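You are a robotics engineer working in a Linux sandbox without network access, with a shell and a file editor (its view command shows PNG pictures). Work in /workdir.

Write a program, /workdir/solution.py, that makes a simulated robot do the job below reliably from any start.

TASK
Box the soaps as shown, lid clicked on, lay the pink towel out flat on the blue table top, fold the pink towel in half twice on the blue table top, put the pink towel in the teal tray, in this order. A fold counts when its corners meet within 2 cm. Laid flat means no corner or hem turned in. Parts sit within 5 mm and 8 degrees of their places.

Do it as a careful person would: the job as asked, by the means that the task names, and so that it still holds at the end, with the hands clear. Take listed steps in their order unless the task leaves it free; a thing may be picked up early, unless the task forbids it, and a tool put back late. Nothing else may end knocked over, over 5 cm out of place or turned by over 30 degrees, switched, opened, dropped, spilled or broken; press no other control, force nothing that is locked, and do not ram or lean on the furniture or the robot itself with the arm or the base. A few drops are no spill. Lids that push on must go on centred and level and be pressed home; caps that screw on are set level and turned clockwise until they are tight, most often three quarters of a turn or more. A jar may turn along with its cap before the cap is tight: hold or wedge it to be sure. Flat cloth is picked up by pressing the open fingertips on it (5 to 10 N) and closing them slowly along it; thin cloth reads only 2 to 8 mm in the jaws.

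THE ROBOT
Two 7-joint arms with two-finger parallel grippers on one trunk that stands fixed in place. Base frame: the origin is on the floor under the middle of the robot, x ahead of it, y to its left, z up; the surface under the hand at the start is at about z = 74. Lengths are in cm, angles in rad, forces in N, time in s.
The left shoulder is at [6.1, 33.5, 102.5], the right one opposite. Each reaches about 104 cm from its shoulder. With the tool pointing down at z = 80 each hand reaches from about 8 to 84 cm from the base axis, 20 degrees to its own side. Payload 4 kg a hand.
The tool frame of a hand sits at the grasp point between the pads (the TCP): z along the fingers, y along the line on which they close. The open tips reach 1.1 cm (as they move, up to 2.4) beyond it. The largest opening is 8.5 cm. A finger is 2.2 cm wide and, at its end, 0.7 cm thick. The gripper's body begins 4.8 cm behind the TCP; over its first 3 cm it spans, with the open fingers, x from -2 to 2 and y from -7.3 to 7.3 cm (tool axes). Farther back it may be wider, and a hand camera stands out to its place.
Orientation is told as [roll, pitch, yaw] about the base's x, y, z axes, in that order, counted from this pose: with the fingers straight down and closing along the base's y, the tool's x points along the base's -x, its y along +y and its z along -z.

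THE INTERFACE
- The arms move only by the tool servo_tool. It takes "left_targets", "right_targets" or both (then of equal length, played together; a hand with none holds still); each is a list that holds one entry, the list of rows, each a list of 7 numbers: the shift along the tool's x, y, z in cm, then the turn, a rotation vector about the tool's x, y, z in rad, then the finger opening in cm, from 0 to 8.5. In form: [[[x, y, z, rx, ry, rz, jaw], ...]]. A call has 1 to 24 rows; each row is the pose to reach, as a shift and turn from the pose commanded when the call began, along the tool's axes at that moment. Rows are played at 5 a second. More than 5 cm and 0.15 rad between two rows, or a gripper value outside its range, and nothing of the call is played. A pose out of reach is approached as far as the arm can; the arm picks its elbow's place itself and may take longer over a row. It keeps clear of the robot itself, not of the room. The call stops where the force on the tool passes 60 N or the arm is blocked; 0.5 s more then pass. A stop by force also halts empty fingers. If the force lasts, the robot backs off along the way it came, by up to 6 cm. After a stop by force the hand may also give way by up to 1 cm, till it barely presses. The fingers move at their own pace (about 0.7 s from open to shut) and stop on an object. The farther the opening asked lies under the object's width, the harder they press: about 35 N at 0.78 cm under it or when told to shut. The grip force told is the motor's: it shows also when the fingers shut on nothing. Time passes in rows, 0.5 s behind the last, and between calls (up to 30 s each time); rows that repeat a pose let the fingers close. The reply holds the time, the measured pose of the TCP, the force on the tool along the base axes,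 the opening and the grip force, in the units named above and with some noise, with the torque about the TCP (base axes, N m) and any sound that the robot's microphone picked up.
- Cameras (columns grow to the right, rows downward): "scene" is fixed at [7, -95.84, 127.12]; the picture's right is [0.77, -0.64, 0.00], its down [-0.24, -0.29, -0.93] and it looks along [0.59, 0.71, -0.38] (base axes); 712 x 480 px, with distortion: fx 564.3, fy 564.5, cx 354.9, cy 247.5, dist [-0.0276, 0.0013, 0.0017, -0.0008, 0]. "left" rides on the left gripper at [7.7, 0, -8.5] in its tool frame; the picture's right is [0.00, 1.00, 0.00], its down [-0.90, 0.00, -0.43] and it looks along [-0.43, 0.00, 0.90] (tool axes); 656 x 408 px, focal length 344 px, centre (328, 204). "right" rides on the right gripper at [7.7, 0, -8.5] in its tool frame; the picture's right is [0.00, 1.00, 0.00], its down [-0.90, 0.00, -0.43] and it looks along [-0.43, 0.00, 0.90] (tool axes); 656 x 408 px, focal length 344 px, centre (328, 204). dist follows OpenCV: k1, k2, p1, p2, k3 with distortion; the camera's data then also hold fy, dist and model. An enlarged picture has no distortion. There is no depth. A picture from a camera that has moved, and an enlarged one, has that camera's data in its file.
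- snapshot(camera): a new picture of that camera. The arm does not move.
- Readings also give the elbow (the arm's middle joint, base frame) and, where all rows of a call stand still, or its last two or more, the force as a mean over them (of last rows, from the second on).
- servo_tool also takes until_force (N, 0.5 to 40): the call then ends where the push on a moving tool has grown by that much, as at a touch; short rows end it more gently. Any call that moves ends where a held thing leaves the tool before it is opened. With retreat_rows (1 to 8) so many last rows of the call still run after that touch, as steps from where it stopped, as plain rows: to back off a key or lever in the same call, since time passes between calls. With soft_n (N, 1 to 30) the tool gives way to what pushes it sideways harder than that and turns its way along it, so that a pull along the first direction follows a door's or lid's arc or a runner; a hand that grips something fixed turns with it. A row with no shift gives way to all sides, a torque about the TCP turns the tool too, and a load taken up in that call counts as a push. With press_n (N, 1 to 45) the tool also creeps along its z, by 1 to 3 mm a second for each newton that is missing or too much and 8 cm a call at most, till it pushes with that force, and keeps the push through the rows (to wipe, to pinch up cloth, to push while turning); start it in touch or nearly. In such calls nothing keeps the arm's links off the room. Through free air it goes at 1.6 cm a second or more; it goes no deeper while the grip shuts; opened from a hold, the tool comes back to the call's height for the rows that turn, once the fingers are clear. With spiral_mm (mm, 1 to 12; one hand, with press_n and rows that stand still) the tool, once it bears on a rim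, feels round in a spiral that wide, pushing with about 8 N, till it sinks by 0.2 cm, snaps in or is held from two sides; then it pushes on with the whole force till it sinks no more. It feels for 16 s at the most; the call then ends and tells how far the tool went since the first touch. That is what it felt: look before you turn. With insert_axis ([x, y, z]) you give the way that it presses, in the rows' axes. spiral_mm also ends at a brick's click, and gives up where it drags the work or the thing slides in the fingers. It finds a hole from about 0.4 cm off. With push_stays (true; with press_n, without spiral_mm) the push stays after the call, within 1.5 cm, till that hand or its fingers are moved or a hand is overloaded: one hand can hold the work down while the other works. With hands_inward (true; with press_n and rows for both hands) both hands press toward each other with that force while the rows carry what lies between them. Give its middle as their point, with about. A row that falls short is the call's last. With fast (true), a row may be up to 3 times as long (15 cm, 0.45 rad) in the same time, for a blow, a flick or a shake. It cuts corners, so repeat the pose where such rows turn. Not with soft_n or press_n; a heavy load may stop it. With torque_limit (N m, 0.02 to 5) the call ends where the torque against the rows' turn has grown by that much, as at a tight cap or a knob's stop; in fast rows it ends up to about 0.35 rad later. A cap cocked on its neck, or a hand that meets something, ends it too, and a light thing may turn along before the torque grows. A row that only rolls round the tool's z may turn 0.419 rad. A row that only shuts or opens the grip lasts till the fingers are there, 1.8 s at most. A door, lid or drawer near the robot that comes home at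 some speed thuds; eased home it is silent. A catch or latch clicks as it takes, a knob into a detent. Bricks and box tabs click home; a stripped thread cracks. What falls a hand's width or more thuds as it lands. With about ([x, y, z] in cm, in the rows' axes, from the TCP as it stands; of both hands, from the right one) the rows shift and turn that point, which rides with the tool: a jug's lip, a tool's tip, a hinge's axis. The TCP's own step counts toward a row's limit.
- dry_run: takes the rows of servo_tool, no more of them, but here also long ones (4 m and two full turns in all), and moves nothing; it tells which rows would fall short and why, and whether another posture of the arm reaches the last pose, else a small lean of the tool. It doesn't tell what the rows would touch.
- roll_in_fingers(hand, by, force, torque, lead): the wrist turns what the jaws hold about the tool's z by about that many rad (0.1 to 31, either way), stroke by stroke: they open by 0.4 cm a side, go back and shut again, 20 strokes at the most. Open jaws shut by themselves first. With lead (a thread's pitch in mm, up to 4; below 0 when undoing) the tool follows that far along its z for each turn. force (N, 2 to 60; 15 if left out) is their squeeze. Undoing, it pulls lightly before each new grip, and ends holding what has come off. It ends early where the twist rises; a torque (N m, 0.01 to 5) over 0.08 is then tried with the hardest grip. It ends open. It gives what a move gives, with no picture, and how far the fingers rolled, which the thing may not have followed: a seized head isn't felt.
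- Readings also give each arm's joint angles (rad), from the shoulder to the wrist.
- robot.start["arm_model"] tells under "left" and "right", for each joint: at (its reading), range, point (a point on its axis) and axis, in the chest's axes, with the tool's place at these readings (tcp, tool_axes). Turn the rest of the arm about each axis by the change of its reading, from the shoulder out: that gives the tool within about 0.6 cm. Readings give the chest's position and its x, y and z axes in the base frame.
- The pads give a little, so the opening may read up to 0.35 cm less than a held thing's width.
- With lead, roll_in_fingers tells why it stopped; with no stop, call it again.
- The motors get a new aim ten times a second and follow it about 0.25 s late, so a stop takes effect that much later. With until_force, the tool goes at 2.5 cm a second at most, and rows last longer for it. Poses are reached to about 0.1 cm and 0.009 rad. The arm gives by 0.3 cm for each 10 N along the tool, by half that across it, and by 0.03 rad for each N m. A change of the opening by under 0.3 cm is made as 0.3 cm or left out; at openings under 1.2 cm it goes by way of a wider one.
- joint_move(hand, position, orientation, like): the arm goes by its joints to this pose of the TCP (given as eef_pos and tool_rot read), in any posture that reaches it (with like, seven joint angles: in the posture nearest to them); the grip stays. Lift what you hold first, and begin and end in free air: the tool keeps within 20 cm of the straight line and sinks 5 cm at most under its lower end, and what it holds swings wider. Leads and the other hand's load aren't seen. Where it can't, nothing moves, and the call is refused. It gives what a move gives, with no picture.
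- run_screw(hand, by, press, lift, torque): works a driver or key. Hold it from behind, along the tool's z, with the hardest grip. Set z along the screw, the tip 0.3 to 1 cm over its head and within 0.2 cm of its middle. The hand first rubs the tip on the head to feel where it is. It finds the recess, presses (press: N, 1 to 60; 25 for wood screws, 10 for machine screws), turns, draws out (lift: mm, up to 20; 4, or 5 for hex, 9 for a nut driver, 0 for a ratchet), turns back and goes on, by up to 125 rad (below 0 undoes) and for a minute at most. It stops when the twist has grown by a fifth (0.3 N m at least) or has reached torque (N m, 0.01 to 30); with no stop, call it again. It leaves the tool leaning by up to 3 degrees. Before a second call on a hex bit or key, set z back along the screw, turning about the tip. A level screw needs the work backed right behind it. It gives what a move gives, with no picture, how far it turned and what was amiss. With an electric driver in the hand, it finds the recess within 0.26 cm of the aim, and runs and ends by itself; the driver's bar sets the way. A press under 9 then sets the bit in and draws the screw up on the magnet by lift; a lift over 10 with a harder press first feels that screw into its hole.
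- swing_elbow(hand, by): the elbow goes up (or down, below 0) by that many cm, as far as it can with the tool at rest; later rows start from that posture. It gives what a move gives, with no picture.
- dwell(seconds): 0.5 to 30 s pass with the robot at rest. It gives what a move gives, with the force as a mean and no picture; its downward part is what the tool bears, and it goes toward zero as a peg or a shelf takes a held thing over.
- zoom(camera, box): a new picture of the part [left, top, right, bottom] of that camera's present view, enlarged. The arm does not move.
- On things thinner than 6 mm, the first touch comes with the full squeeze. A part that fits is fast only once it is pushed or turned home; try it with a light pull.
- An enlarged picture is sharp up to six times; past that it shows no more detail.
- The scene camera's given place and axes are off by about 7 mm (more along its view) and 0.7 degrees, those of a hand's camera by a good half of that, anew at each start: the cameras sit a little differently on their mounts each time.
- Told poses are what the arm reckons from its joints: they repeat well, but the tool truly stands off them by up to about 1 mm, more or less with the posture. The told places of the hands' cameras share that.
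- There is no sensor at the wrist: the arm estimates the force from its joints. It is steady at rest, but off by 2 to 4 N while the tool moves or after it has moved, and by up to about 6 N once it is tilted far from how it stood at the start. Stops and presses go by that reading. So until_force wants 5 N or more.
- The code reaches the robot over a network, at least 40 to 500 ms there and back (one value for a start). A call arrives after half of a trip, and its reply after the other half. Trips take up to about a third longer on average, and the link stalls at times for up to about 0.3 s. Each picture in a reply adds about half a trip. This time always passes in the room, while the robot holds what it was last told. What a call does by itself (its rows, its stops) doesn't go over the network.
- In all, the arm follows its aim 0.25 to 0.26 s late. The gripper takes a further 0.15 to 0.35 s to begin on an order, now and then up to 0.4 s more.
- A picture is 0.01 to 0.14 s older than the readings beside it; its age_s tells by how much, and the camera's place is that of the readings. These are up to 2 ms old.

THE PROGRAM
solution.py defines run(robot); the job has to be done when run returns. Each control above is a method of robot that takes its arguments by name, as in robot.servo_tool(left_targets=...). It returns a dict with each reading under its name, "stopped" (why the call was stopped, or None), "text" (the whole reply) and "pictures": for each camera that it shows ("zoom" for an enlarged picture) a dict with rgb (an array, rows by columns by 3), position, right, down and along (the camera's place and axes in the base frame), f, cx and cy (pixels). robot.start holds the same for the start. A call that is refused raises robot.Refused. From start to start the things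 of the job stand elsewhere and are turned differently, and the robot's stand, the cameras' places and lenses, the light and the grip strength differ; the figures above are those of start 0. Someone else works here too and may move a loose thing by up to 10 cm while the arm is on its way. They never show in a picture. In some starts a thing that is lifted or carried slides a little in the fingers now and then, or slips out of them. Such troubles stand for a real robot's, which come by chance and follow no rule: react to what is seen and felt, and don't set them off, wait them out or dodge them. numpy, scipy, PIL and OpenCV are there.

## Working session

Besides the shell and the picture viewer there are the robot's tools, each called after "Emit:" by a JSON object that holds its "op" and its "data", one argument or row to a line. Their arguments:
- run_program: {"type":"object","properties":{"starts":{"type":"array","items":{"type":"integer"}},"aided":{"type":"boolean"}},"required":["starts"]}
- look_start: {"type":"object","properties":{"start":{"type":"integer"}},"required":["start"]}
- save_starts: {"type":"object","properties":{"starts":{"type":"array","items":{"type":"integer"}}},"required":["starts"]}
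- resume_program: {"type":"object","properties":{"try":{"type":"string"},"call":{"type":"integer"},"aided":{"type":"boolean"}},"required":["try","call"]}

Start 0 reads:
t: 0.0
left_eef_pos: [55.31, 45.34, 99.74]
left_tool_rot: [0.0, 0.0, 0.0]
left_force: [0.0, 0.0, 0.0]
left_torque: [0.0, 0.0, 0.0]
left_gripper_width: 8.51
left_finger_force: 0.1
left_joint angles: [0.178, 0.576, 0.742, 1.353, -0.386, 1.36, -2.58]
left_elbow: [28.99, 29.61, 137.51]
right_eef_pos: [37.46, -3.67, 106.31]
right_tool_rot: [-0.004, -0.002, 0.004]
right_force: [0.0, 0.0, 0.0]
right_torque: [0.0, 0.0, 0.0]
right_gripper_width: 8.51
right_finger_force: 0.1
right_joint angles: [0.67, 0.297, -0.108, 1.454, 0.035, 1.396, 2.365]
right_elbow: [15.92, -25.8, 142.71]
chest position: [0.01, 0.01, 102.48]
chest axes: [[1.0, -0.0002, 0.0], [0.0002, 1.0, 0.0], [0.0, 0.0, 1.0]]
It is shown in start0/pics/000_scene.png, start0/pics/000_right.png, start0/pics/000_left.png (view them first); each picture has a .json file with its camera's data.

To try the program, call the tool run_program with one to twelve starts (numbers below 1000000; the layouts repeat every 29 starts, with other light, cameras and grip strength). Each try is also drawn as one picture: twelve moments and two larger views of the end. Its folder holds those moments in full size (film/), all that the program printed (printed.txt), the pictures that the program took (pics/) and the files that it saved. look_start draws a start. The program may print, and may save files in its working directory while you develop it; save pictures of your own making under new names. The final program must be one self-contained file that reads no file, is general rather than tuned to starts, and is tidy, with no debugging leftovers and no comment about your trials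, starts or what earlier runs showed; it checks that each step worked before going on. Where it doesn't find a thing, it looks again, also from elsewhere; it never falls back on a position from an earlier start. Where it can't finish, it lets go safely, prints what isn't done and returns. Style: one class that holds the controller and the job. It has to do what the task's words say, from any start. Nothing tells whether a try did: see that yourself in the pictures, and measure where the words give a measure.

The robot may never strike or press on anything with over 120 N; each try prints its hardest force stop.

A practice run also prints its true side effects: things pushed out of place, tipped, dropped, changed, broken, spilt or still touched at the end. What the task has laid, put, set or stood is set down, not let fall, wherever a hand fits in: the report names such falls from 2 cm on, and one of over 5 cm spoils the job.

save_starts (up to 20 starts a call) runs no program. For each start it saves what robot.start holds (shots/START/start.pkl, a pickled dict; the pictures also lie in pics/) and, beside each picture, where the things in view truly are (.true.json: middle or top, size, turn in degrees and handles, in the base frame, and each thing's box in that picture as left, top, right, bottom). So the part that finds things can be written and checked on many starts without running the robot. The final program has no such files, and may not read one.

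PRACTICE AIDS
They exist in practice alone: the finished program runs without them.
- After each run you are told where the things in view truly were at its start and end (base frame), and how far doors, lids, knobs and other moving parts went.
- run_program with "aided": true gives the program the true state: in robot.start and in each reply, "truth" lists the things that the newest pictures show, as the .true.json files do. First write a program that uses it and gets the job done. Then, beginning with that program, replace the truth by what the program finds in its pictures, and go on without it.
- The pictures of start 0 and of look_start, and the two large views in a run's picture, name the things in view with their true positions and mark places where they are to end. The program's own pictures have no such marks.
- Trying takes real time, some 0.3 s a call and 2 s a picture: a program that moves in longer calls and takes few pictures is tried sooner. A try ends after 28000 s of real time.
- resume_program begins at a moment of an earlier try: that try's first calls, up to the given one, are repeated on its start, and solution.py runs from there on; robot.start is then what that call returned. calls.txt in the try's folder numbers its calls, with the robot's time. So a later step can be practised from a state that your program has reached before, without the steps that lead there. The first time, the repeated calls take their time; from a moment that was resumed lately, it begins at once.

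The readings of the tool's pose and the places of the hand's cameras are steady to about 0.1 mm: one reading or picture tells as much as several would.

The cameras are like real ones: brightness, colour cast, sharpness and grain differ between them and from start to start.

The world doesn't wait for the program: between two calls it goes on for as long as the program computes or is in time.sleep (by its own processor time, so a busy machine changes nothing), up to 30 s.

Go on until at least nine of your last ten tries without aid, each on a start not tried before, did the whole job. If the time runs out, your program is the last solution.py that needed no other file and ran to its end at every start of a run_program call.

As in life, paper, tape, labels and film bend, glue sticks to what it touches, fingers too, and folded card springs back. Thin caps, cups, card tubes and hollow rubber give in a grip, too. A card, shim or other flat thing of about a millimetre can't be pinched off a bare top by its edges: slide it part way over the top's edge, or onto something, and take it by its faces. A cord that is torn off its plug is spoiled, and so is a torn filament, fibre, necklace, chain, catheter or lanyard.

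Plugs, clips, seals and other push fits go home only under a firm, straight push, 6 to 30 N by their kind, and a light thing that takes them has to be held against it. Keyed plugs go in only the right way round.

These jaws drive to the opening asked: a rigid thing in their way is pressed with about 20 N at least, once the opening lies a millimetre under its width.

```bash
cd /workdir; ls -laR . | head -60; cat start0/pics/*.json; nproc; free -g; python3 -c "import cv2, scipy, numpy; print(cv2.__version__, scipy.__version__, numpy.__version__)"; pip list 2>/dev/null
```

```text
.:
total 16
drwxr-xr-x  4 agent agent 4096 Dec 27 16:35 .
drwxr-xr-x 22 root  root  4096 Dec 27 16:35 ..
drwxr-xr-x  2 agent agent 4096 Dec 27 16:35 pics
drwxr-xr-x  3 agent agent 4096 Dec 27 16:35 start0

./pics:
total 8
drwxr-xr-x 2 agent agent 4096 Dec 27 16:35 .
drwxr-xr-x 4 agent agent 4096 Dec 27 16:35 ..

./start0:
total 12
drwxr-xr-x 3 agent agent 4096 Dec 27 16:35 .
drwxr-xr-x 4 agent agent 4096 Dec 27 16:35 ..
drwxr-xr-x 2 agent agent 4096 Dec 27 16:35 pics

./start0/pics:
total 980
drwxr-xr-x 2 agent agent   4096 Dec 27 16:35 .
drwxr-xr-x 3 agent agent   4096 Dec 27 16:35 ..
-rw-r--r-- 1 agent agent    192 Jan  1  1970 000_left.json
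-rw-r--r-- 1 agent agent 272952 Jan  1  1970 000_left.png
-rw-r--r-- 1 agent agent    194 Jan  1  1970 000_right.json
-rw-r--r-- 1 agent agent 285063 Jan  1  1970 000_right.png
-rw-r--r-- 1 agent agent    274 Jan  1  1970 000_scene.json
-rw-r--r-- 1 agent agent 417852 Jan  1  1970 000_scene.png
{"position": [47.57, 45.3, 108.2], "right": [0.0004, 1.0, -0.0019], "down": [0.9026, 0.0004, 0.4306], "along": [0.4306, -0.0019, -0.9026], "f": 344.0, "cx": 328.0, "cy": 204.0, "age_s": 0.041}{"position": [29.86, -3.73, 114.72], "right": [-0.0024, 1.0, -0.004], "down": [0.9019, 0.0038, 0.4319], "along": [0.4319, -0.0025, -0.9019], "f": 344.0, "cx": 328.0, "cy": 204.0, "age_s": 0.021}{"position": [7.0, -95.84, 127.12], "right": [0.7684, -0.6399, 0.0], "down": [-0.2403, -0.2886, -0.9268], "along": [0.5931, 0.7122, -0.3755], "f": 564.3, "cx": 354.9, "cy": 247.5, "fy": 564.5, "dist": [-0.0276, 0.0013, 0.0017, -0.0008, 0], "model": "radial", "age_s": 0.053}2
               total        used        free      shared  buff/cache   available
Mem:               3           0           3           0           0           3
Swap:              0           0           0
4.12.0 1.16.1 2.3.5
```

View /workdir/start0/pics/000_scene.png

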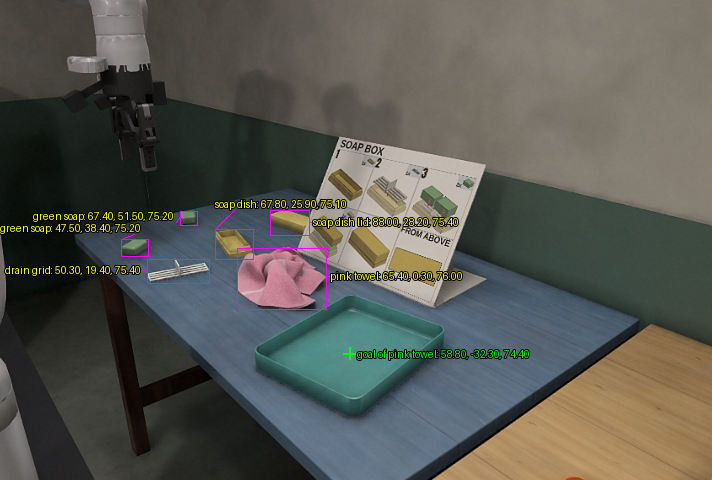

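View /workdir/start0/pics/000_right.png

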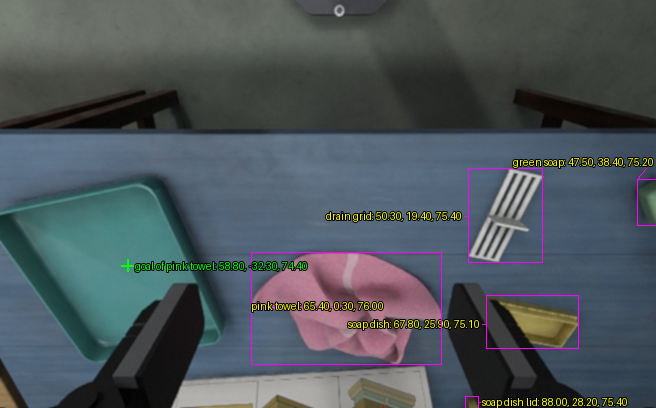

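View /workdir/start0/pics/000_left.png

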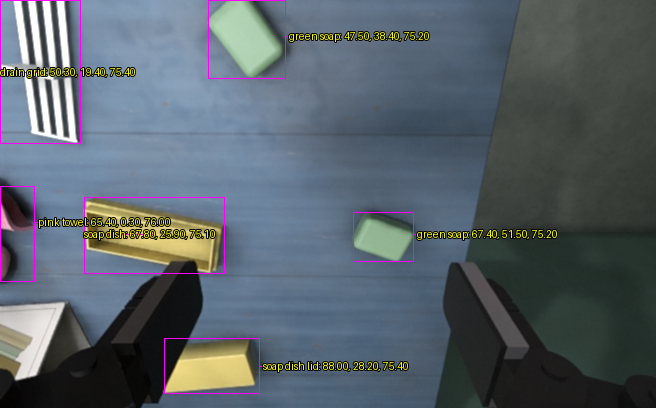

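```bash
cd /workdir; cat > solution.py <<'E'
import pickle
def run(robot):
    print({k:v for k,v in robot.start.items() if k!='pictures'})
    r=robot.zoom(camera='scene',box=[290,125,500,315])
    print(r['text'])
    print({k:v for k,v in r['pictures']['zoom'].items() if k!='rgb'}, r['pictures']['zoom']['rgb'].shape)
    r=robot.zoom(camera='scene',box=[320,135,420,215])
    r=robot.zoom(camera='scene',box=[390,150,490,230])
    r=robot.zoom(camera='scene',box=[300,200,400,280])
    r=robot.zoom(camera='scene',box=[370,215,470,305])
    r=robot.zoom(camera='scene',box=[110,195,330,315])
    r=robot.snapshot(camera='left')
    print(r['text']); print(r.keys())
E
```

```text
(no output)
```

Emit:
{"op": "run_program", "data": {
  "starts": [0],
  "aided": true
}}

```text
start 0: the program ran to its end; ended at 5 s after 7 calls; force stops 0; side effects: none; picture: runs/001_start0/film.png
truly, at the start (base frame, cm): soap dish middle [67.8, 25.9, 75.1], turned -103.0 degrees; drain grid middle [50.3, 19.4, 75.4], turned -13.0 degrees; green soap middle [47.5, 38.4, 75.2], turned 36.0 degrees; green soap middle [67.4, 51.5, 75.2], turned 69.0 degrees; soap dish lid middle [88.0, 28.2, 75.4], turned -82.0 degrees; pink towel middle [65.4, 0.3, 76.0], its own corners [[75.4, 0.8, 74.3], [66.3, -9.4, 74.3], [63.8, -14.6, 76.1], [66.5, 12.7, 75.1]], 32% lying open; blue table top top [74.2, 2.0, 74.0], turned -90.0 degrees; towel tray top [58.8, -32.3, 74.4], turned -78.0 degrees
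truly, at the end (base frame, cm): soap dish middle [67.8, 25.9, 75.1], turned -103.0 degrees; drain grid middle [50.3, 19.4, 75.4], turned -13.0 degrees; green soap middle [47.5, 38.4, 75.2], turned 36.0 degrees; green soap middle [67.4, 51.5, 75.2], turned 69.0 degrees; soap dish lid middle [88.0, 28.2, 75.4], turned -82.0 degrees; pink towel middle [65.4, 0.3, 76.0], its own corners [[75.4, 0.8, 74.3], [66.3, -9.4, 74.3], [63.8, -14.6, 76.1], [66.5, 12.7, 75.1]], 32% lying open; blue table top top [74.2, 2.0, 74.0], turned -90.0 degrees; towel tray top [58.8, -32.3, 74.4], turned -78.0 degrees
h lid', 'centre': [88.0, 28.2, 75.4], 'size': [14.4, 5.8, 2.8], 'yaw': -82.0, 'tilt': 0, 'foot_top_z': [74.0, 76.8]}, {'name': 'pink towel', 'centre': [65.4, 0.3, 76.0], 'corners': [[75.4, 0.8, 74.3], [66.5, 12.7, 75.1], [55.7, -3.2, 74.3], [63.8, -14.6, 76.1]], 'top_z': 80.2, 'own_corners': [[75.4, 0.8, 74.3], [66.3, -9.4, 74.3], [63.8, -14.6, 76.1], [66.5, 12.7, 75.1]], 'lies_open': 0.32}, {'name': 'blue table top', 'top': [74.2, 2.0, 74.0], 'size': [118.0, 68.0], 'yaw': -90.0}, {'name': 'towel tray', 'top': [58.8, -32.3, 74.4], 'size': [21.4, 25.4], 'yaw': -78.0}], 'arm_model': {'left': {'at': [0.17855, 0.57544, 0.74211, 1.35333, -0.38572, 1.35926, -2.57925], 'range': [[-3.05433, 3.05433], [-2.19911, 2.19911], [-3.05433, 3.05433], [0.03491, 2.53073], [-3.05433, 3.05433], [-2.04204, 2.04204], [-3.05433, 3.05433]], 'point': [[6.0, 33.0, -12.84], [6.1, 33.53, 0.0], [17.48, 32.12, 17.65], [29.01, 29.56, 35.07], [46.52, 39.9, 30.44], [55.29, 45.41, 28.21], [55.29, 45.39, 11.47]], 'axis': [[0.0, 0.0, -1.0], [0.1776, 0.9841, 0.0], [0.5355, -0.0966, 0.839], [-0.4271, 0.826, 0.3678], [0.8269, 0.5214, -0.2106], [-0.5333, 0.8459, -0.0001], [-0.0005, -0.0004, -1.0]], 'slides': [False, False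, False, False, False, False, False], 'tcp': [55.29, 45.38, -2.74], 'tool_axes': [[-1.0, -0.0001, 0.0005], [-0.0001, 1.0, -0.0004], [-0.0005, -0.0004, -1.0]]}, 'right': {'at': [0.67073, 0.29601, -0.10838, 1.45299, 0.03456, 1.39557, 2.36405], 'range': [[-3.05433, 3.05433], [-2.19911, 2.19911], [-3.05433, 3.05433], [0.03491, 2.53073], [-3.05433, 3.05433], [-2.04204, 2.04204], [-3.05433, 3.05433]], 'point': [[6.0, -33.0, -12.84], [6.33, -33.42, 0.0], [11.54, -30.11, 20.12], [15.9, -25.84, 40.27], [30.04, -10.95, 36.63], [37.44, -3.61, 34.77], [37.45, -3.64, 18.02]], 'axis': [[0.0, 0.0, 1.0], [-0.6215, 0.7834, 0.0], [-0.2285, -0.1812, -0.9565], [-0.6989, 0.7145, 0.0315], [-0.6999, -0.6924, 0.1755], [-0.7036, 0.7106, -0.0026], [-0.0009, 0.0027, 1.0]], 'slides': [False, False, False, False, False, False, False], 'tcp': [37.46, -3.68, 3.82], 'tool_axes': [[-1.0, -0.003, -0.0009], [-0.003, 1.0, -0.0027], [0.0009, -0.0027, -1.0]]}}}
2.52 times; it has an f, cx and cy of its own
{'position': array([  7.  , -95.84, 127.12]), 'right': array([ 0.7684, -0.6399,  0.    ]), 'down': array([-0.2403, -0.2886, -0.9268]), 'along': array([ 0.5931,  0.7122, -0.3755]), 'f': 1424.6, 'cx': 254.0, 'cy': 310.5, 'age_s': 0.118} (481, 712, 3)
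taken
dict_keys(['stopped', 'text', 'taken', 'truth', 'pictures'])
```

Emit:
{"op": "save_starts", "data": {
  "starts": [0,1,2,3,4,5,6,7,8,9,10,11,12,13,14,15]
}}

```text
shots/0: start.pkl, pics/000_scene.true.json, pics/000_right.true.json, pics/000_left.true.json
shots/1: start.pkl, pics/000_scene.true.json, pics/000_right.true.json, pics/000_left.true.json
shots/2: start.pkl, pics/000_scene.true.json, pics/000_right.true.json, pics/000_left.true.json
shots/3: start.pkl, pics/000_scene.true.json, pics/000_right.true.json, pics/000_left.true.json
shots/4: start.pkl, pics/000_scene.true.json, pics/000_right.true.json, pics/000_left.true.json
shots/5: start.pkl, pics/000_scene.true.json, pics/000_right.true.json, pics/000_left.true.json
shots/6: start.pkl, pics/000_scene.true.json, pics/000_right.true.json, pics/000_left.true.json
shots/7: start.pkl, pics/000_scene.true.json, pics/000_right.true.json, pics/000_left.true.json
shots/8: start.pkl, pics/000_scene.true.json, pics/000_right.true.json, pics/000_left.true.json
shots/9: start.pkl, pics/000_scene.true.json, pics/000_right.true.json, pics/000_left.true.json
shots/10: start.pkl, pics/000_scene.true.json, pics/000_right.true.json, pics/000_left.true.json
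shots/11: start.pkl, pics/000_scene.true.json, pics/000_right.true.json, pics/000_left.true.json
shots/12: start.pkl, pics/000_scene.true.json, pics/000_right.true.json, pics/000_left.true.json
shots/13: start.pkl, pics/000_scene.true.json, pics/000_right.true.json, pics/000_left.true.json
shots/14: start.pkl, pics/000_scene.true.json, pics/000_right.true.json, pics/000_left.true.json
shots/15: start.pkl, pics/000_scene.true.json, pics/000_right.true.json, pics/000_left.true.json
```

```bash
cd /workdir; ls -R runs/001_start0; cat runs/001_start0/calls.txt; cat shots/0/pics/000_scene.true.json; echo; head -c 2500 runs/001_start0/printed.txt
```

```text
runs/001_start0:
calls.txt
film
film.png
pics
printed.txt
solution.py

runs/001_start0/film:
00_0s.png
01_0s.png
02_0s.png
03_0s.png
04_0s.png
05_0s.png
06_5s.png
07_5s.png
08_5s.png
09_5s.png
10_5s.png
11_5s.png

runs/001_start0/pics:
000_left.json
000_left.png
000_right.json
000_right.png
000_scene.json
000_scene.png
001_zoom.json
001_zoom.png
002_zoom.json
002_zoom.png
003_zoom.json
003_zoom.png
004_zoom.json
004_zoom.png
005_zoom.json
005_zoom.png
006_zoom.json
006_zoom.png
007_left.json
007_left.png
1 0.3 s zoom
2 1.1 s zoom
3 1.8 s zoom
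4 2.5 s zoom
5 3.2 s zoom
6 3.9 s zoom
7 4.6 s snapshot
{"time_s": 0.0, "things": [{"name": "soap dish", "centre": [67.8, 25.9, 75.1], "size": [14.4, 5.8, 2.2], "yaw": -103.0, "tilt": 0, "foot_top_z": [74.0, 76.2], "box": [215, 229, 253, 259]}, {"name": "drain grid", "centre": [50.3, 19.4, 75.4], "size": [13.0, 4.4, 2.8], "yaw": -13.0, "tilt": 0, "foot_top_z": [74.0, 76.8], "box": [147, 259, 209, 283]}, {"name": "green soap", "centre": [47.5, 38.4, 75.2], "size": [5.8, 4.1, 2.5], "yaw": 36.0, "tilt": 0, "foot_top_z": [74.0, 76.5], "box": [121, 239, 148, 256]}, {"name": "green soap", "centre": [67.4, 51.5, 75.2], "size": [5.8, 4.1, 2.5], "yaw": 69.0, "tilt": 0, "foot_top_z": [74.0, 76.5], "box": [180, 211, 197, 225]}, {"name": "soap dish lid", "centre": [88.0, 28.2, 75.4], "size": [14.4, 5.8, 2.8], "yaw": -82.0, "tilt": 0, "foot_top_z": [74.0, 76.8], "box": [270, 210, 309, 235]}, {"name": "pink towel", "centre": [65.4, 0.3, 76.0], "corners": [[75.4, 0.8, 74.3], [66.5, 12.7, 75.1], [55.7, -3.2, 74.3], [63.8, -14.6, 76.1]], "top_z": 80.2, "own_corners": [[75.4, 0.8, 74.3], [66.3, -9.4, 74.3], [63.8, -14.6, 76.1], [66.5, 12.7, 75.1]], "lies_open": 0.32, "box": [237, 248, 326, 309]}, {"name": "blue table top", "top": [74.2, 2.0, 74.0], "size": [118.0, 68.0], "yaw": -90.0}, {"name": "towel tray", "top": [58.8, -32.3, 74.4], "size": [21.4, 25.4], "yaw": -78.0}]}
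{'stopped': None, 'text': 't: 0.0\nleft_eef_pos: [55.31, 45.34, 99.74]\nleft_tool_rot: [0.0, 0.0, 0.0]\nleft_force: [0.0, 0.0, 0.0]\nleft_torque: [0.0, 0.0, 0.0]\nleft_gripper_width: 8.51\nleft_finger_force: 0.1\nleft_joint angles: [0.178, 0.576, 0.742, 1.353, -0.386, 1.36, -2.58]\nleft_elbow: [28.99, 29.61, 137.51]\nright_eef_pos: [37.46, -3.67, 106.31]\nright_tool_rot: [-0.004, -0.002, 0.004]\nright_force: [0.0, 0.0, 0.0]\nright_torque: [0.0, 0.0, 0.0]\nright_gripper_width: 8.51\nright_finger_force: 0.1\nright_joint angles: [0.67, 0.297, -0.108, 1.454, 0.035, 1.396, 2.365]\nright_elbow: [15.92, -25.8, 142.71]\nchest position: [0.01, 0.01, 102.48]\nchest axes: [[1.0, -0.0002, 0.0], [0.0002, 1.0, 0.0], [0.0, 0.0, 1.0]]', 't': 0.0, 'left_eef_pos': [55.31, 45.34, 99.74], 'left_tool_rot': [0.0, 0.0, 0.0], 'left_force': [0.0, 0.0, 0.0], 'left_torque': [0.0, 0.0, 0.0], 'left_gripper_width': 8.51, 'left_finger_force': 0.1, 'left_joint angles': [0.178, 0.576, 0.742, 1.353, -0.386, 1.36, -2.58], 'left_elbow': [28.99, 29.61, 137.51], 'right_eef_pos': [37.46, -3.67, 106.31], 'right_tool_rot': [-0.004, -0.002, 0.004], 'right_force': [0.0, 0.0, 0.0], 'right_torque': [0.0, 0.0, 0.0], 'right_gripper_width': 8.51, 'right_finger_force': 0.1, 'right_joint angles': [0.67, 0.297, -0.108, 1.454, 0.035, 1.396, 2.365], 'right_elbow': [15.92, -25.8, 142.71], 'chest position': [0.01, 0.01, 102.48], 'chest axes': [[1.0, -0.0002, 0.0], [0.0002, 1.0, 0.0], [0.0, 0.0, 1.0]], 'truth': [{'name': 'soap dish', 'centre': [67.8, 25.9, 75.1], 'size': [14.4, 5.8, 2.2], 'yaw': -103.0, 'tilt': 0, 'foot_top_z': [74.0, 76.2]}, {'name': 'drain grid', 'centre': [50.3, 19.4, 75.4], 'size': [13.0, 4.4, 2.8], 'yaw': -13.0, 'tilt': 0, 'foot_top_z': [74.0, 76.8]}, {'name': 'green soap', 'centre': [47.5, 38.4, 75.2],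 'size': [5.8, 4.1, 2.5], 'yaw': 36.0, 'tilt': 0, 'foot_top_z': [74.0, 76.5]}, {'name': 'green soap', 'centre': [67.4, 51.5, 75.2], 'size': [5.8, 4.1, 2.5], 'yaw': 69.0, 'tilt': 0, 'foot_top_z': [74.0, 76.5]}, {'name': 'soap dish lid', 'centre': [88.0, 28.2, 75.4], 'size': [14.4, 5.8, 2.8], 'yaw': -82.0, 'tilt': 0, 'foot_top_z': [74.0, 76.8]}, {'name': 'pink towel', 'centre': [65.4, 0.3, 76.0], 'corners': [[75.4, 0.8, 74.3], [66.5, 12.7, 75.1], [55.7, -3.2, 74.3], [63.8, -14.6, 76.1]], 'top_z': 80.2, 'own_corners': [[75.4, 0.8, 74.3], [66.3, -9.4, 74.3], [63.8, -14.6, 76.1], [66.5, 12.7, 75.1]], 'lies_open': 0.32}, {'name': 'blue table top', 'top': [74.2, 2.0, 74.0], 'size': [118.0, 68.0], '
```

```bash
cd /workdir; mkdir -p tmp; cat > tools_mont.py <<'E'
import sys,cv2,numpy as np
def mont(files,out,cols,scale=1.0,label=True):
    ims=[cv2.imread(f) if isinstance(f,str) else f for f in files]
    ims=[cv2.resize(i,None,fx=scale,fy=scale,interpolation=cv2.INTER_AREA if scale<1 else cv2.INTER_CUBIC) for i in ims]
    h=max(i.shape[0] for i in ims); w=max(i.shape[1] for i in ims)
    rows=(len(ims)+cols-1)//cols
    M=np.zeros((rows*h,cols*w,3),np.uint8)
    for k,i in enumerate(ims):
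        r,c=divmod(k,cols)
        if label and isinstance(files[k],str):
            cv2.putText(i,files[k].replace('runs/','').replace('/pics','')[-40:],(3,12),0,0.4,(0,255,255),1)
        M[r*h:r*h+i.shape[0],c*w:c*w+i.shape[1]]=i
    cv2.imwrite(out,M)
if __name__=='__main__':
    mont(sys.argv[4:],sys.argv[1],int(sys.argv[2]),float(sys.argv[3]))
E
python3 tools_mont.py tmp/m.png 4 0.7 $(for i in $(seq 0 15); do echo shots/$i/pics/000_scene.png; done)
```

```text
(no output)
```

View /workdir/tmp/m.png

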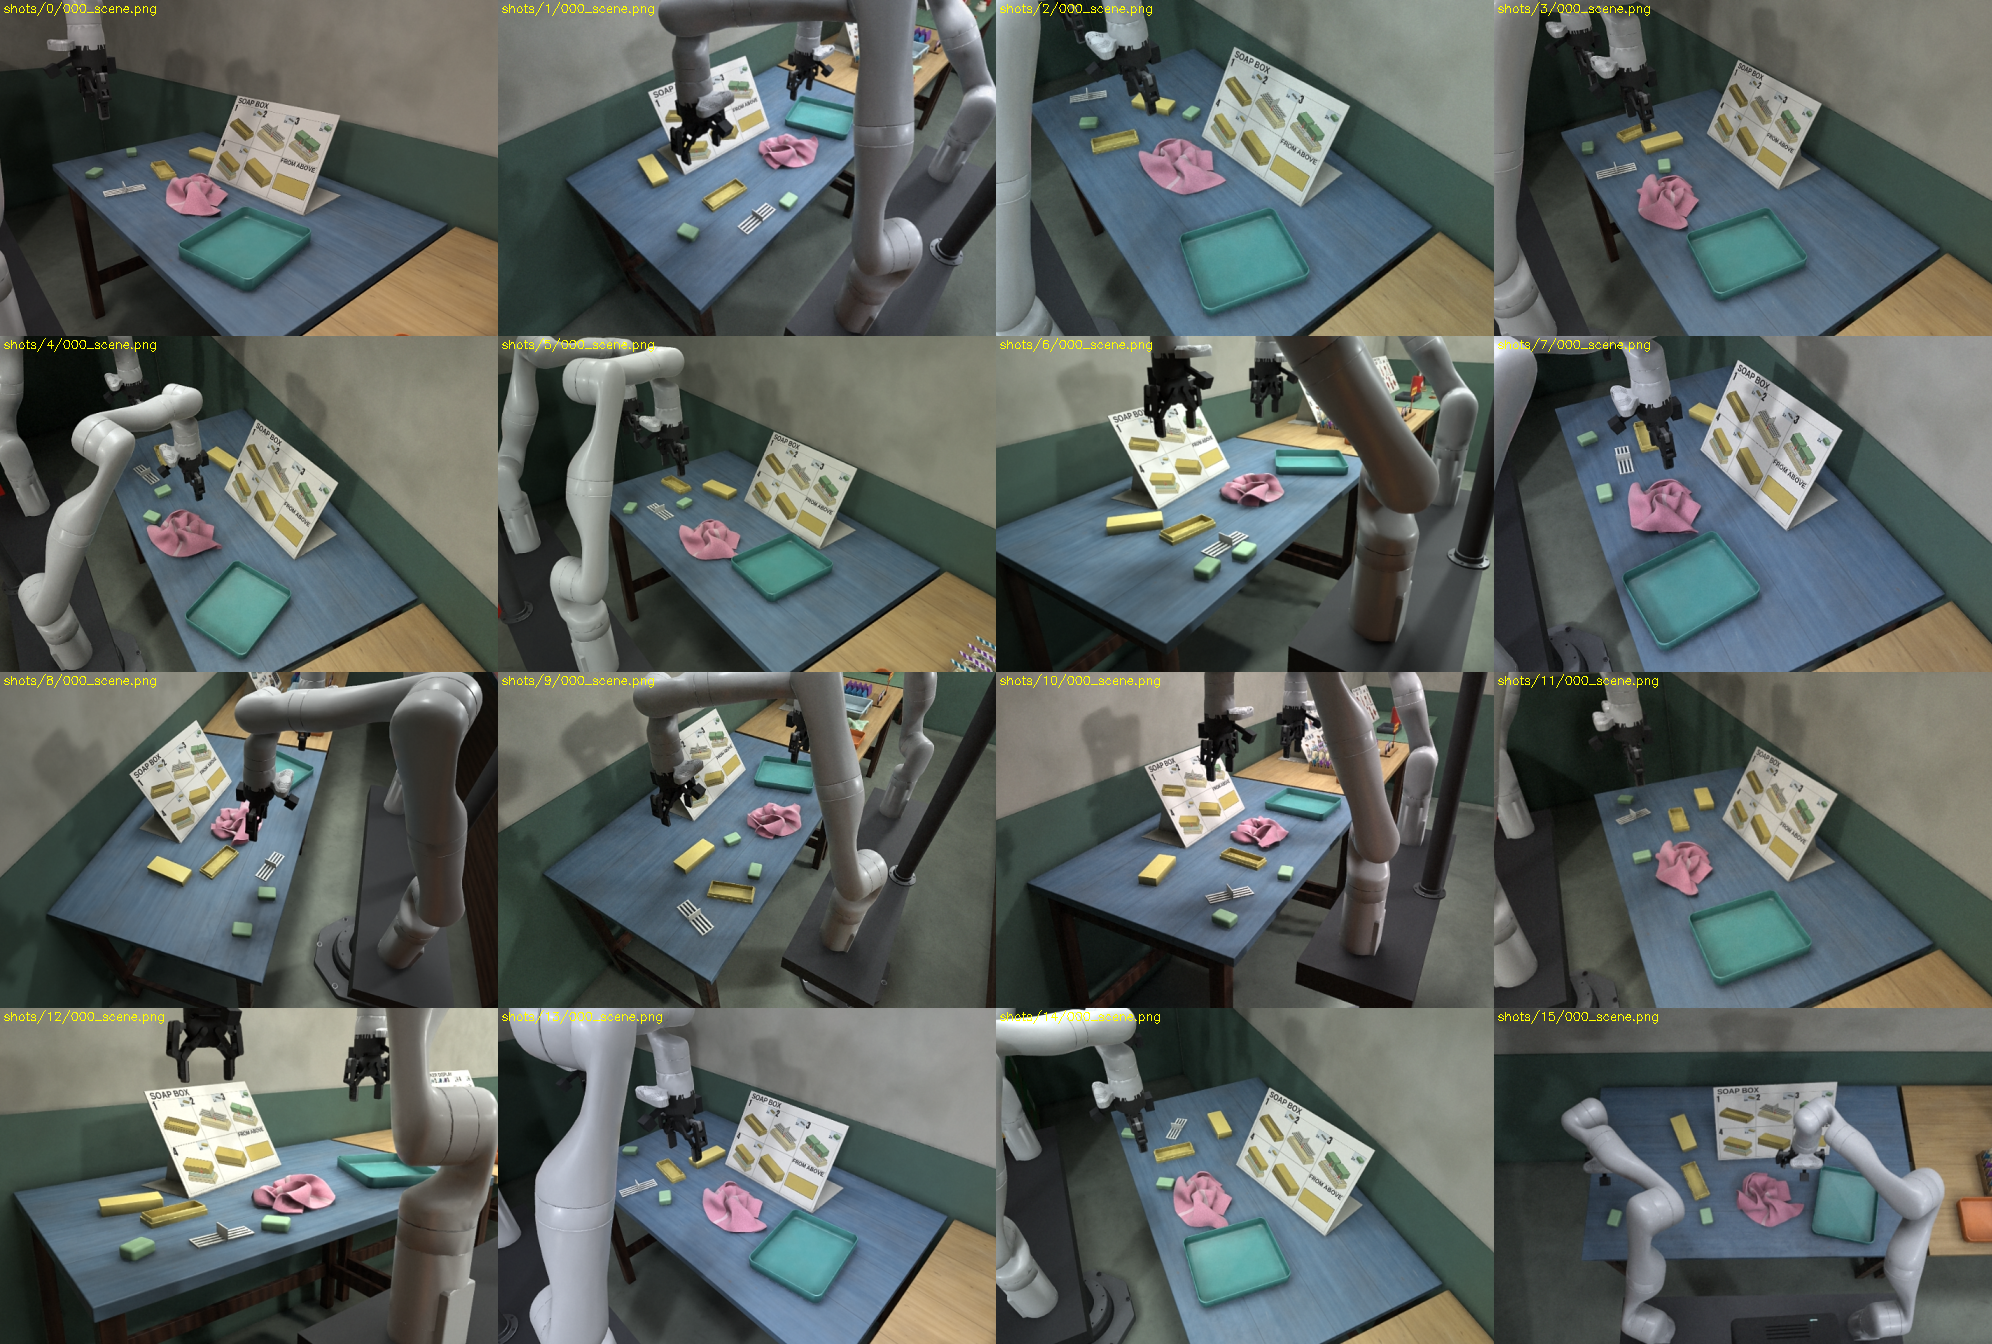

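```bash
cd /workdir; python3 tools_mont.py tmp/m2.png 2 1 runs/001_start0/pics/00[1-6]_zoom.png
```

```text
(no output)
```

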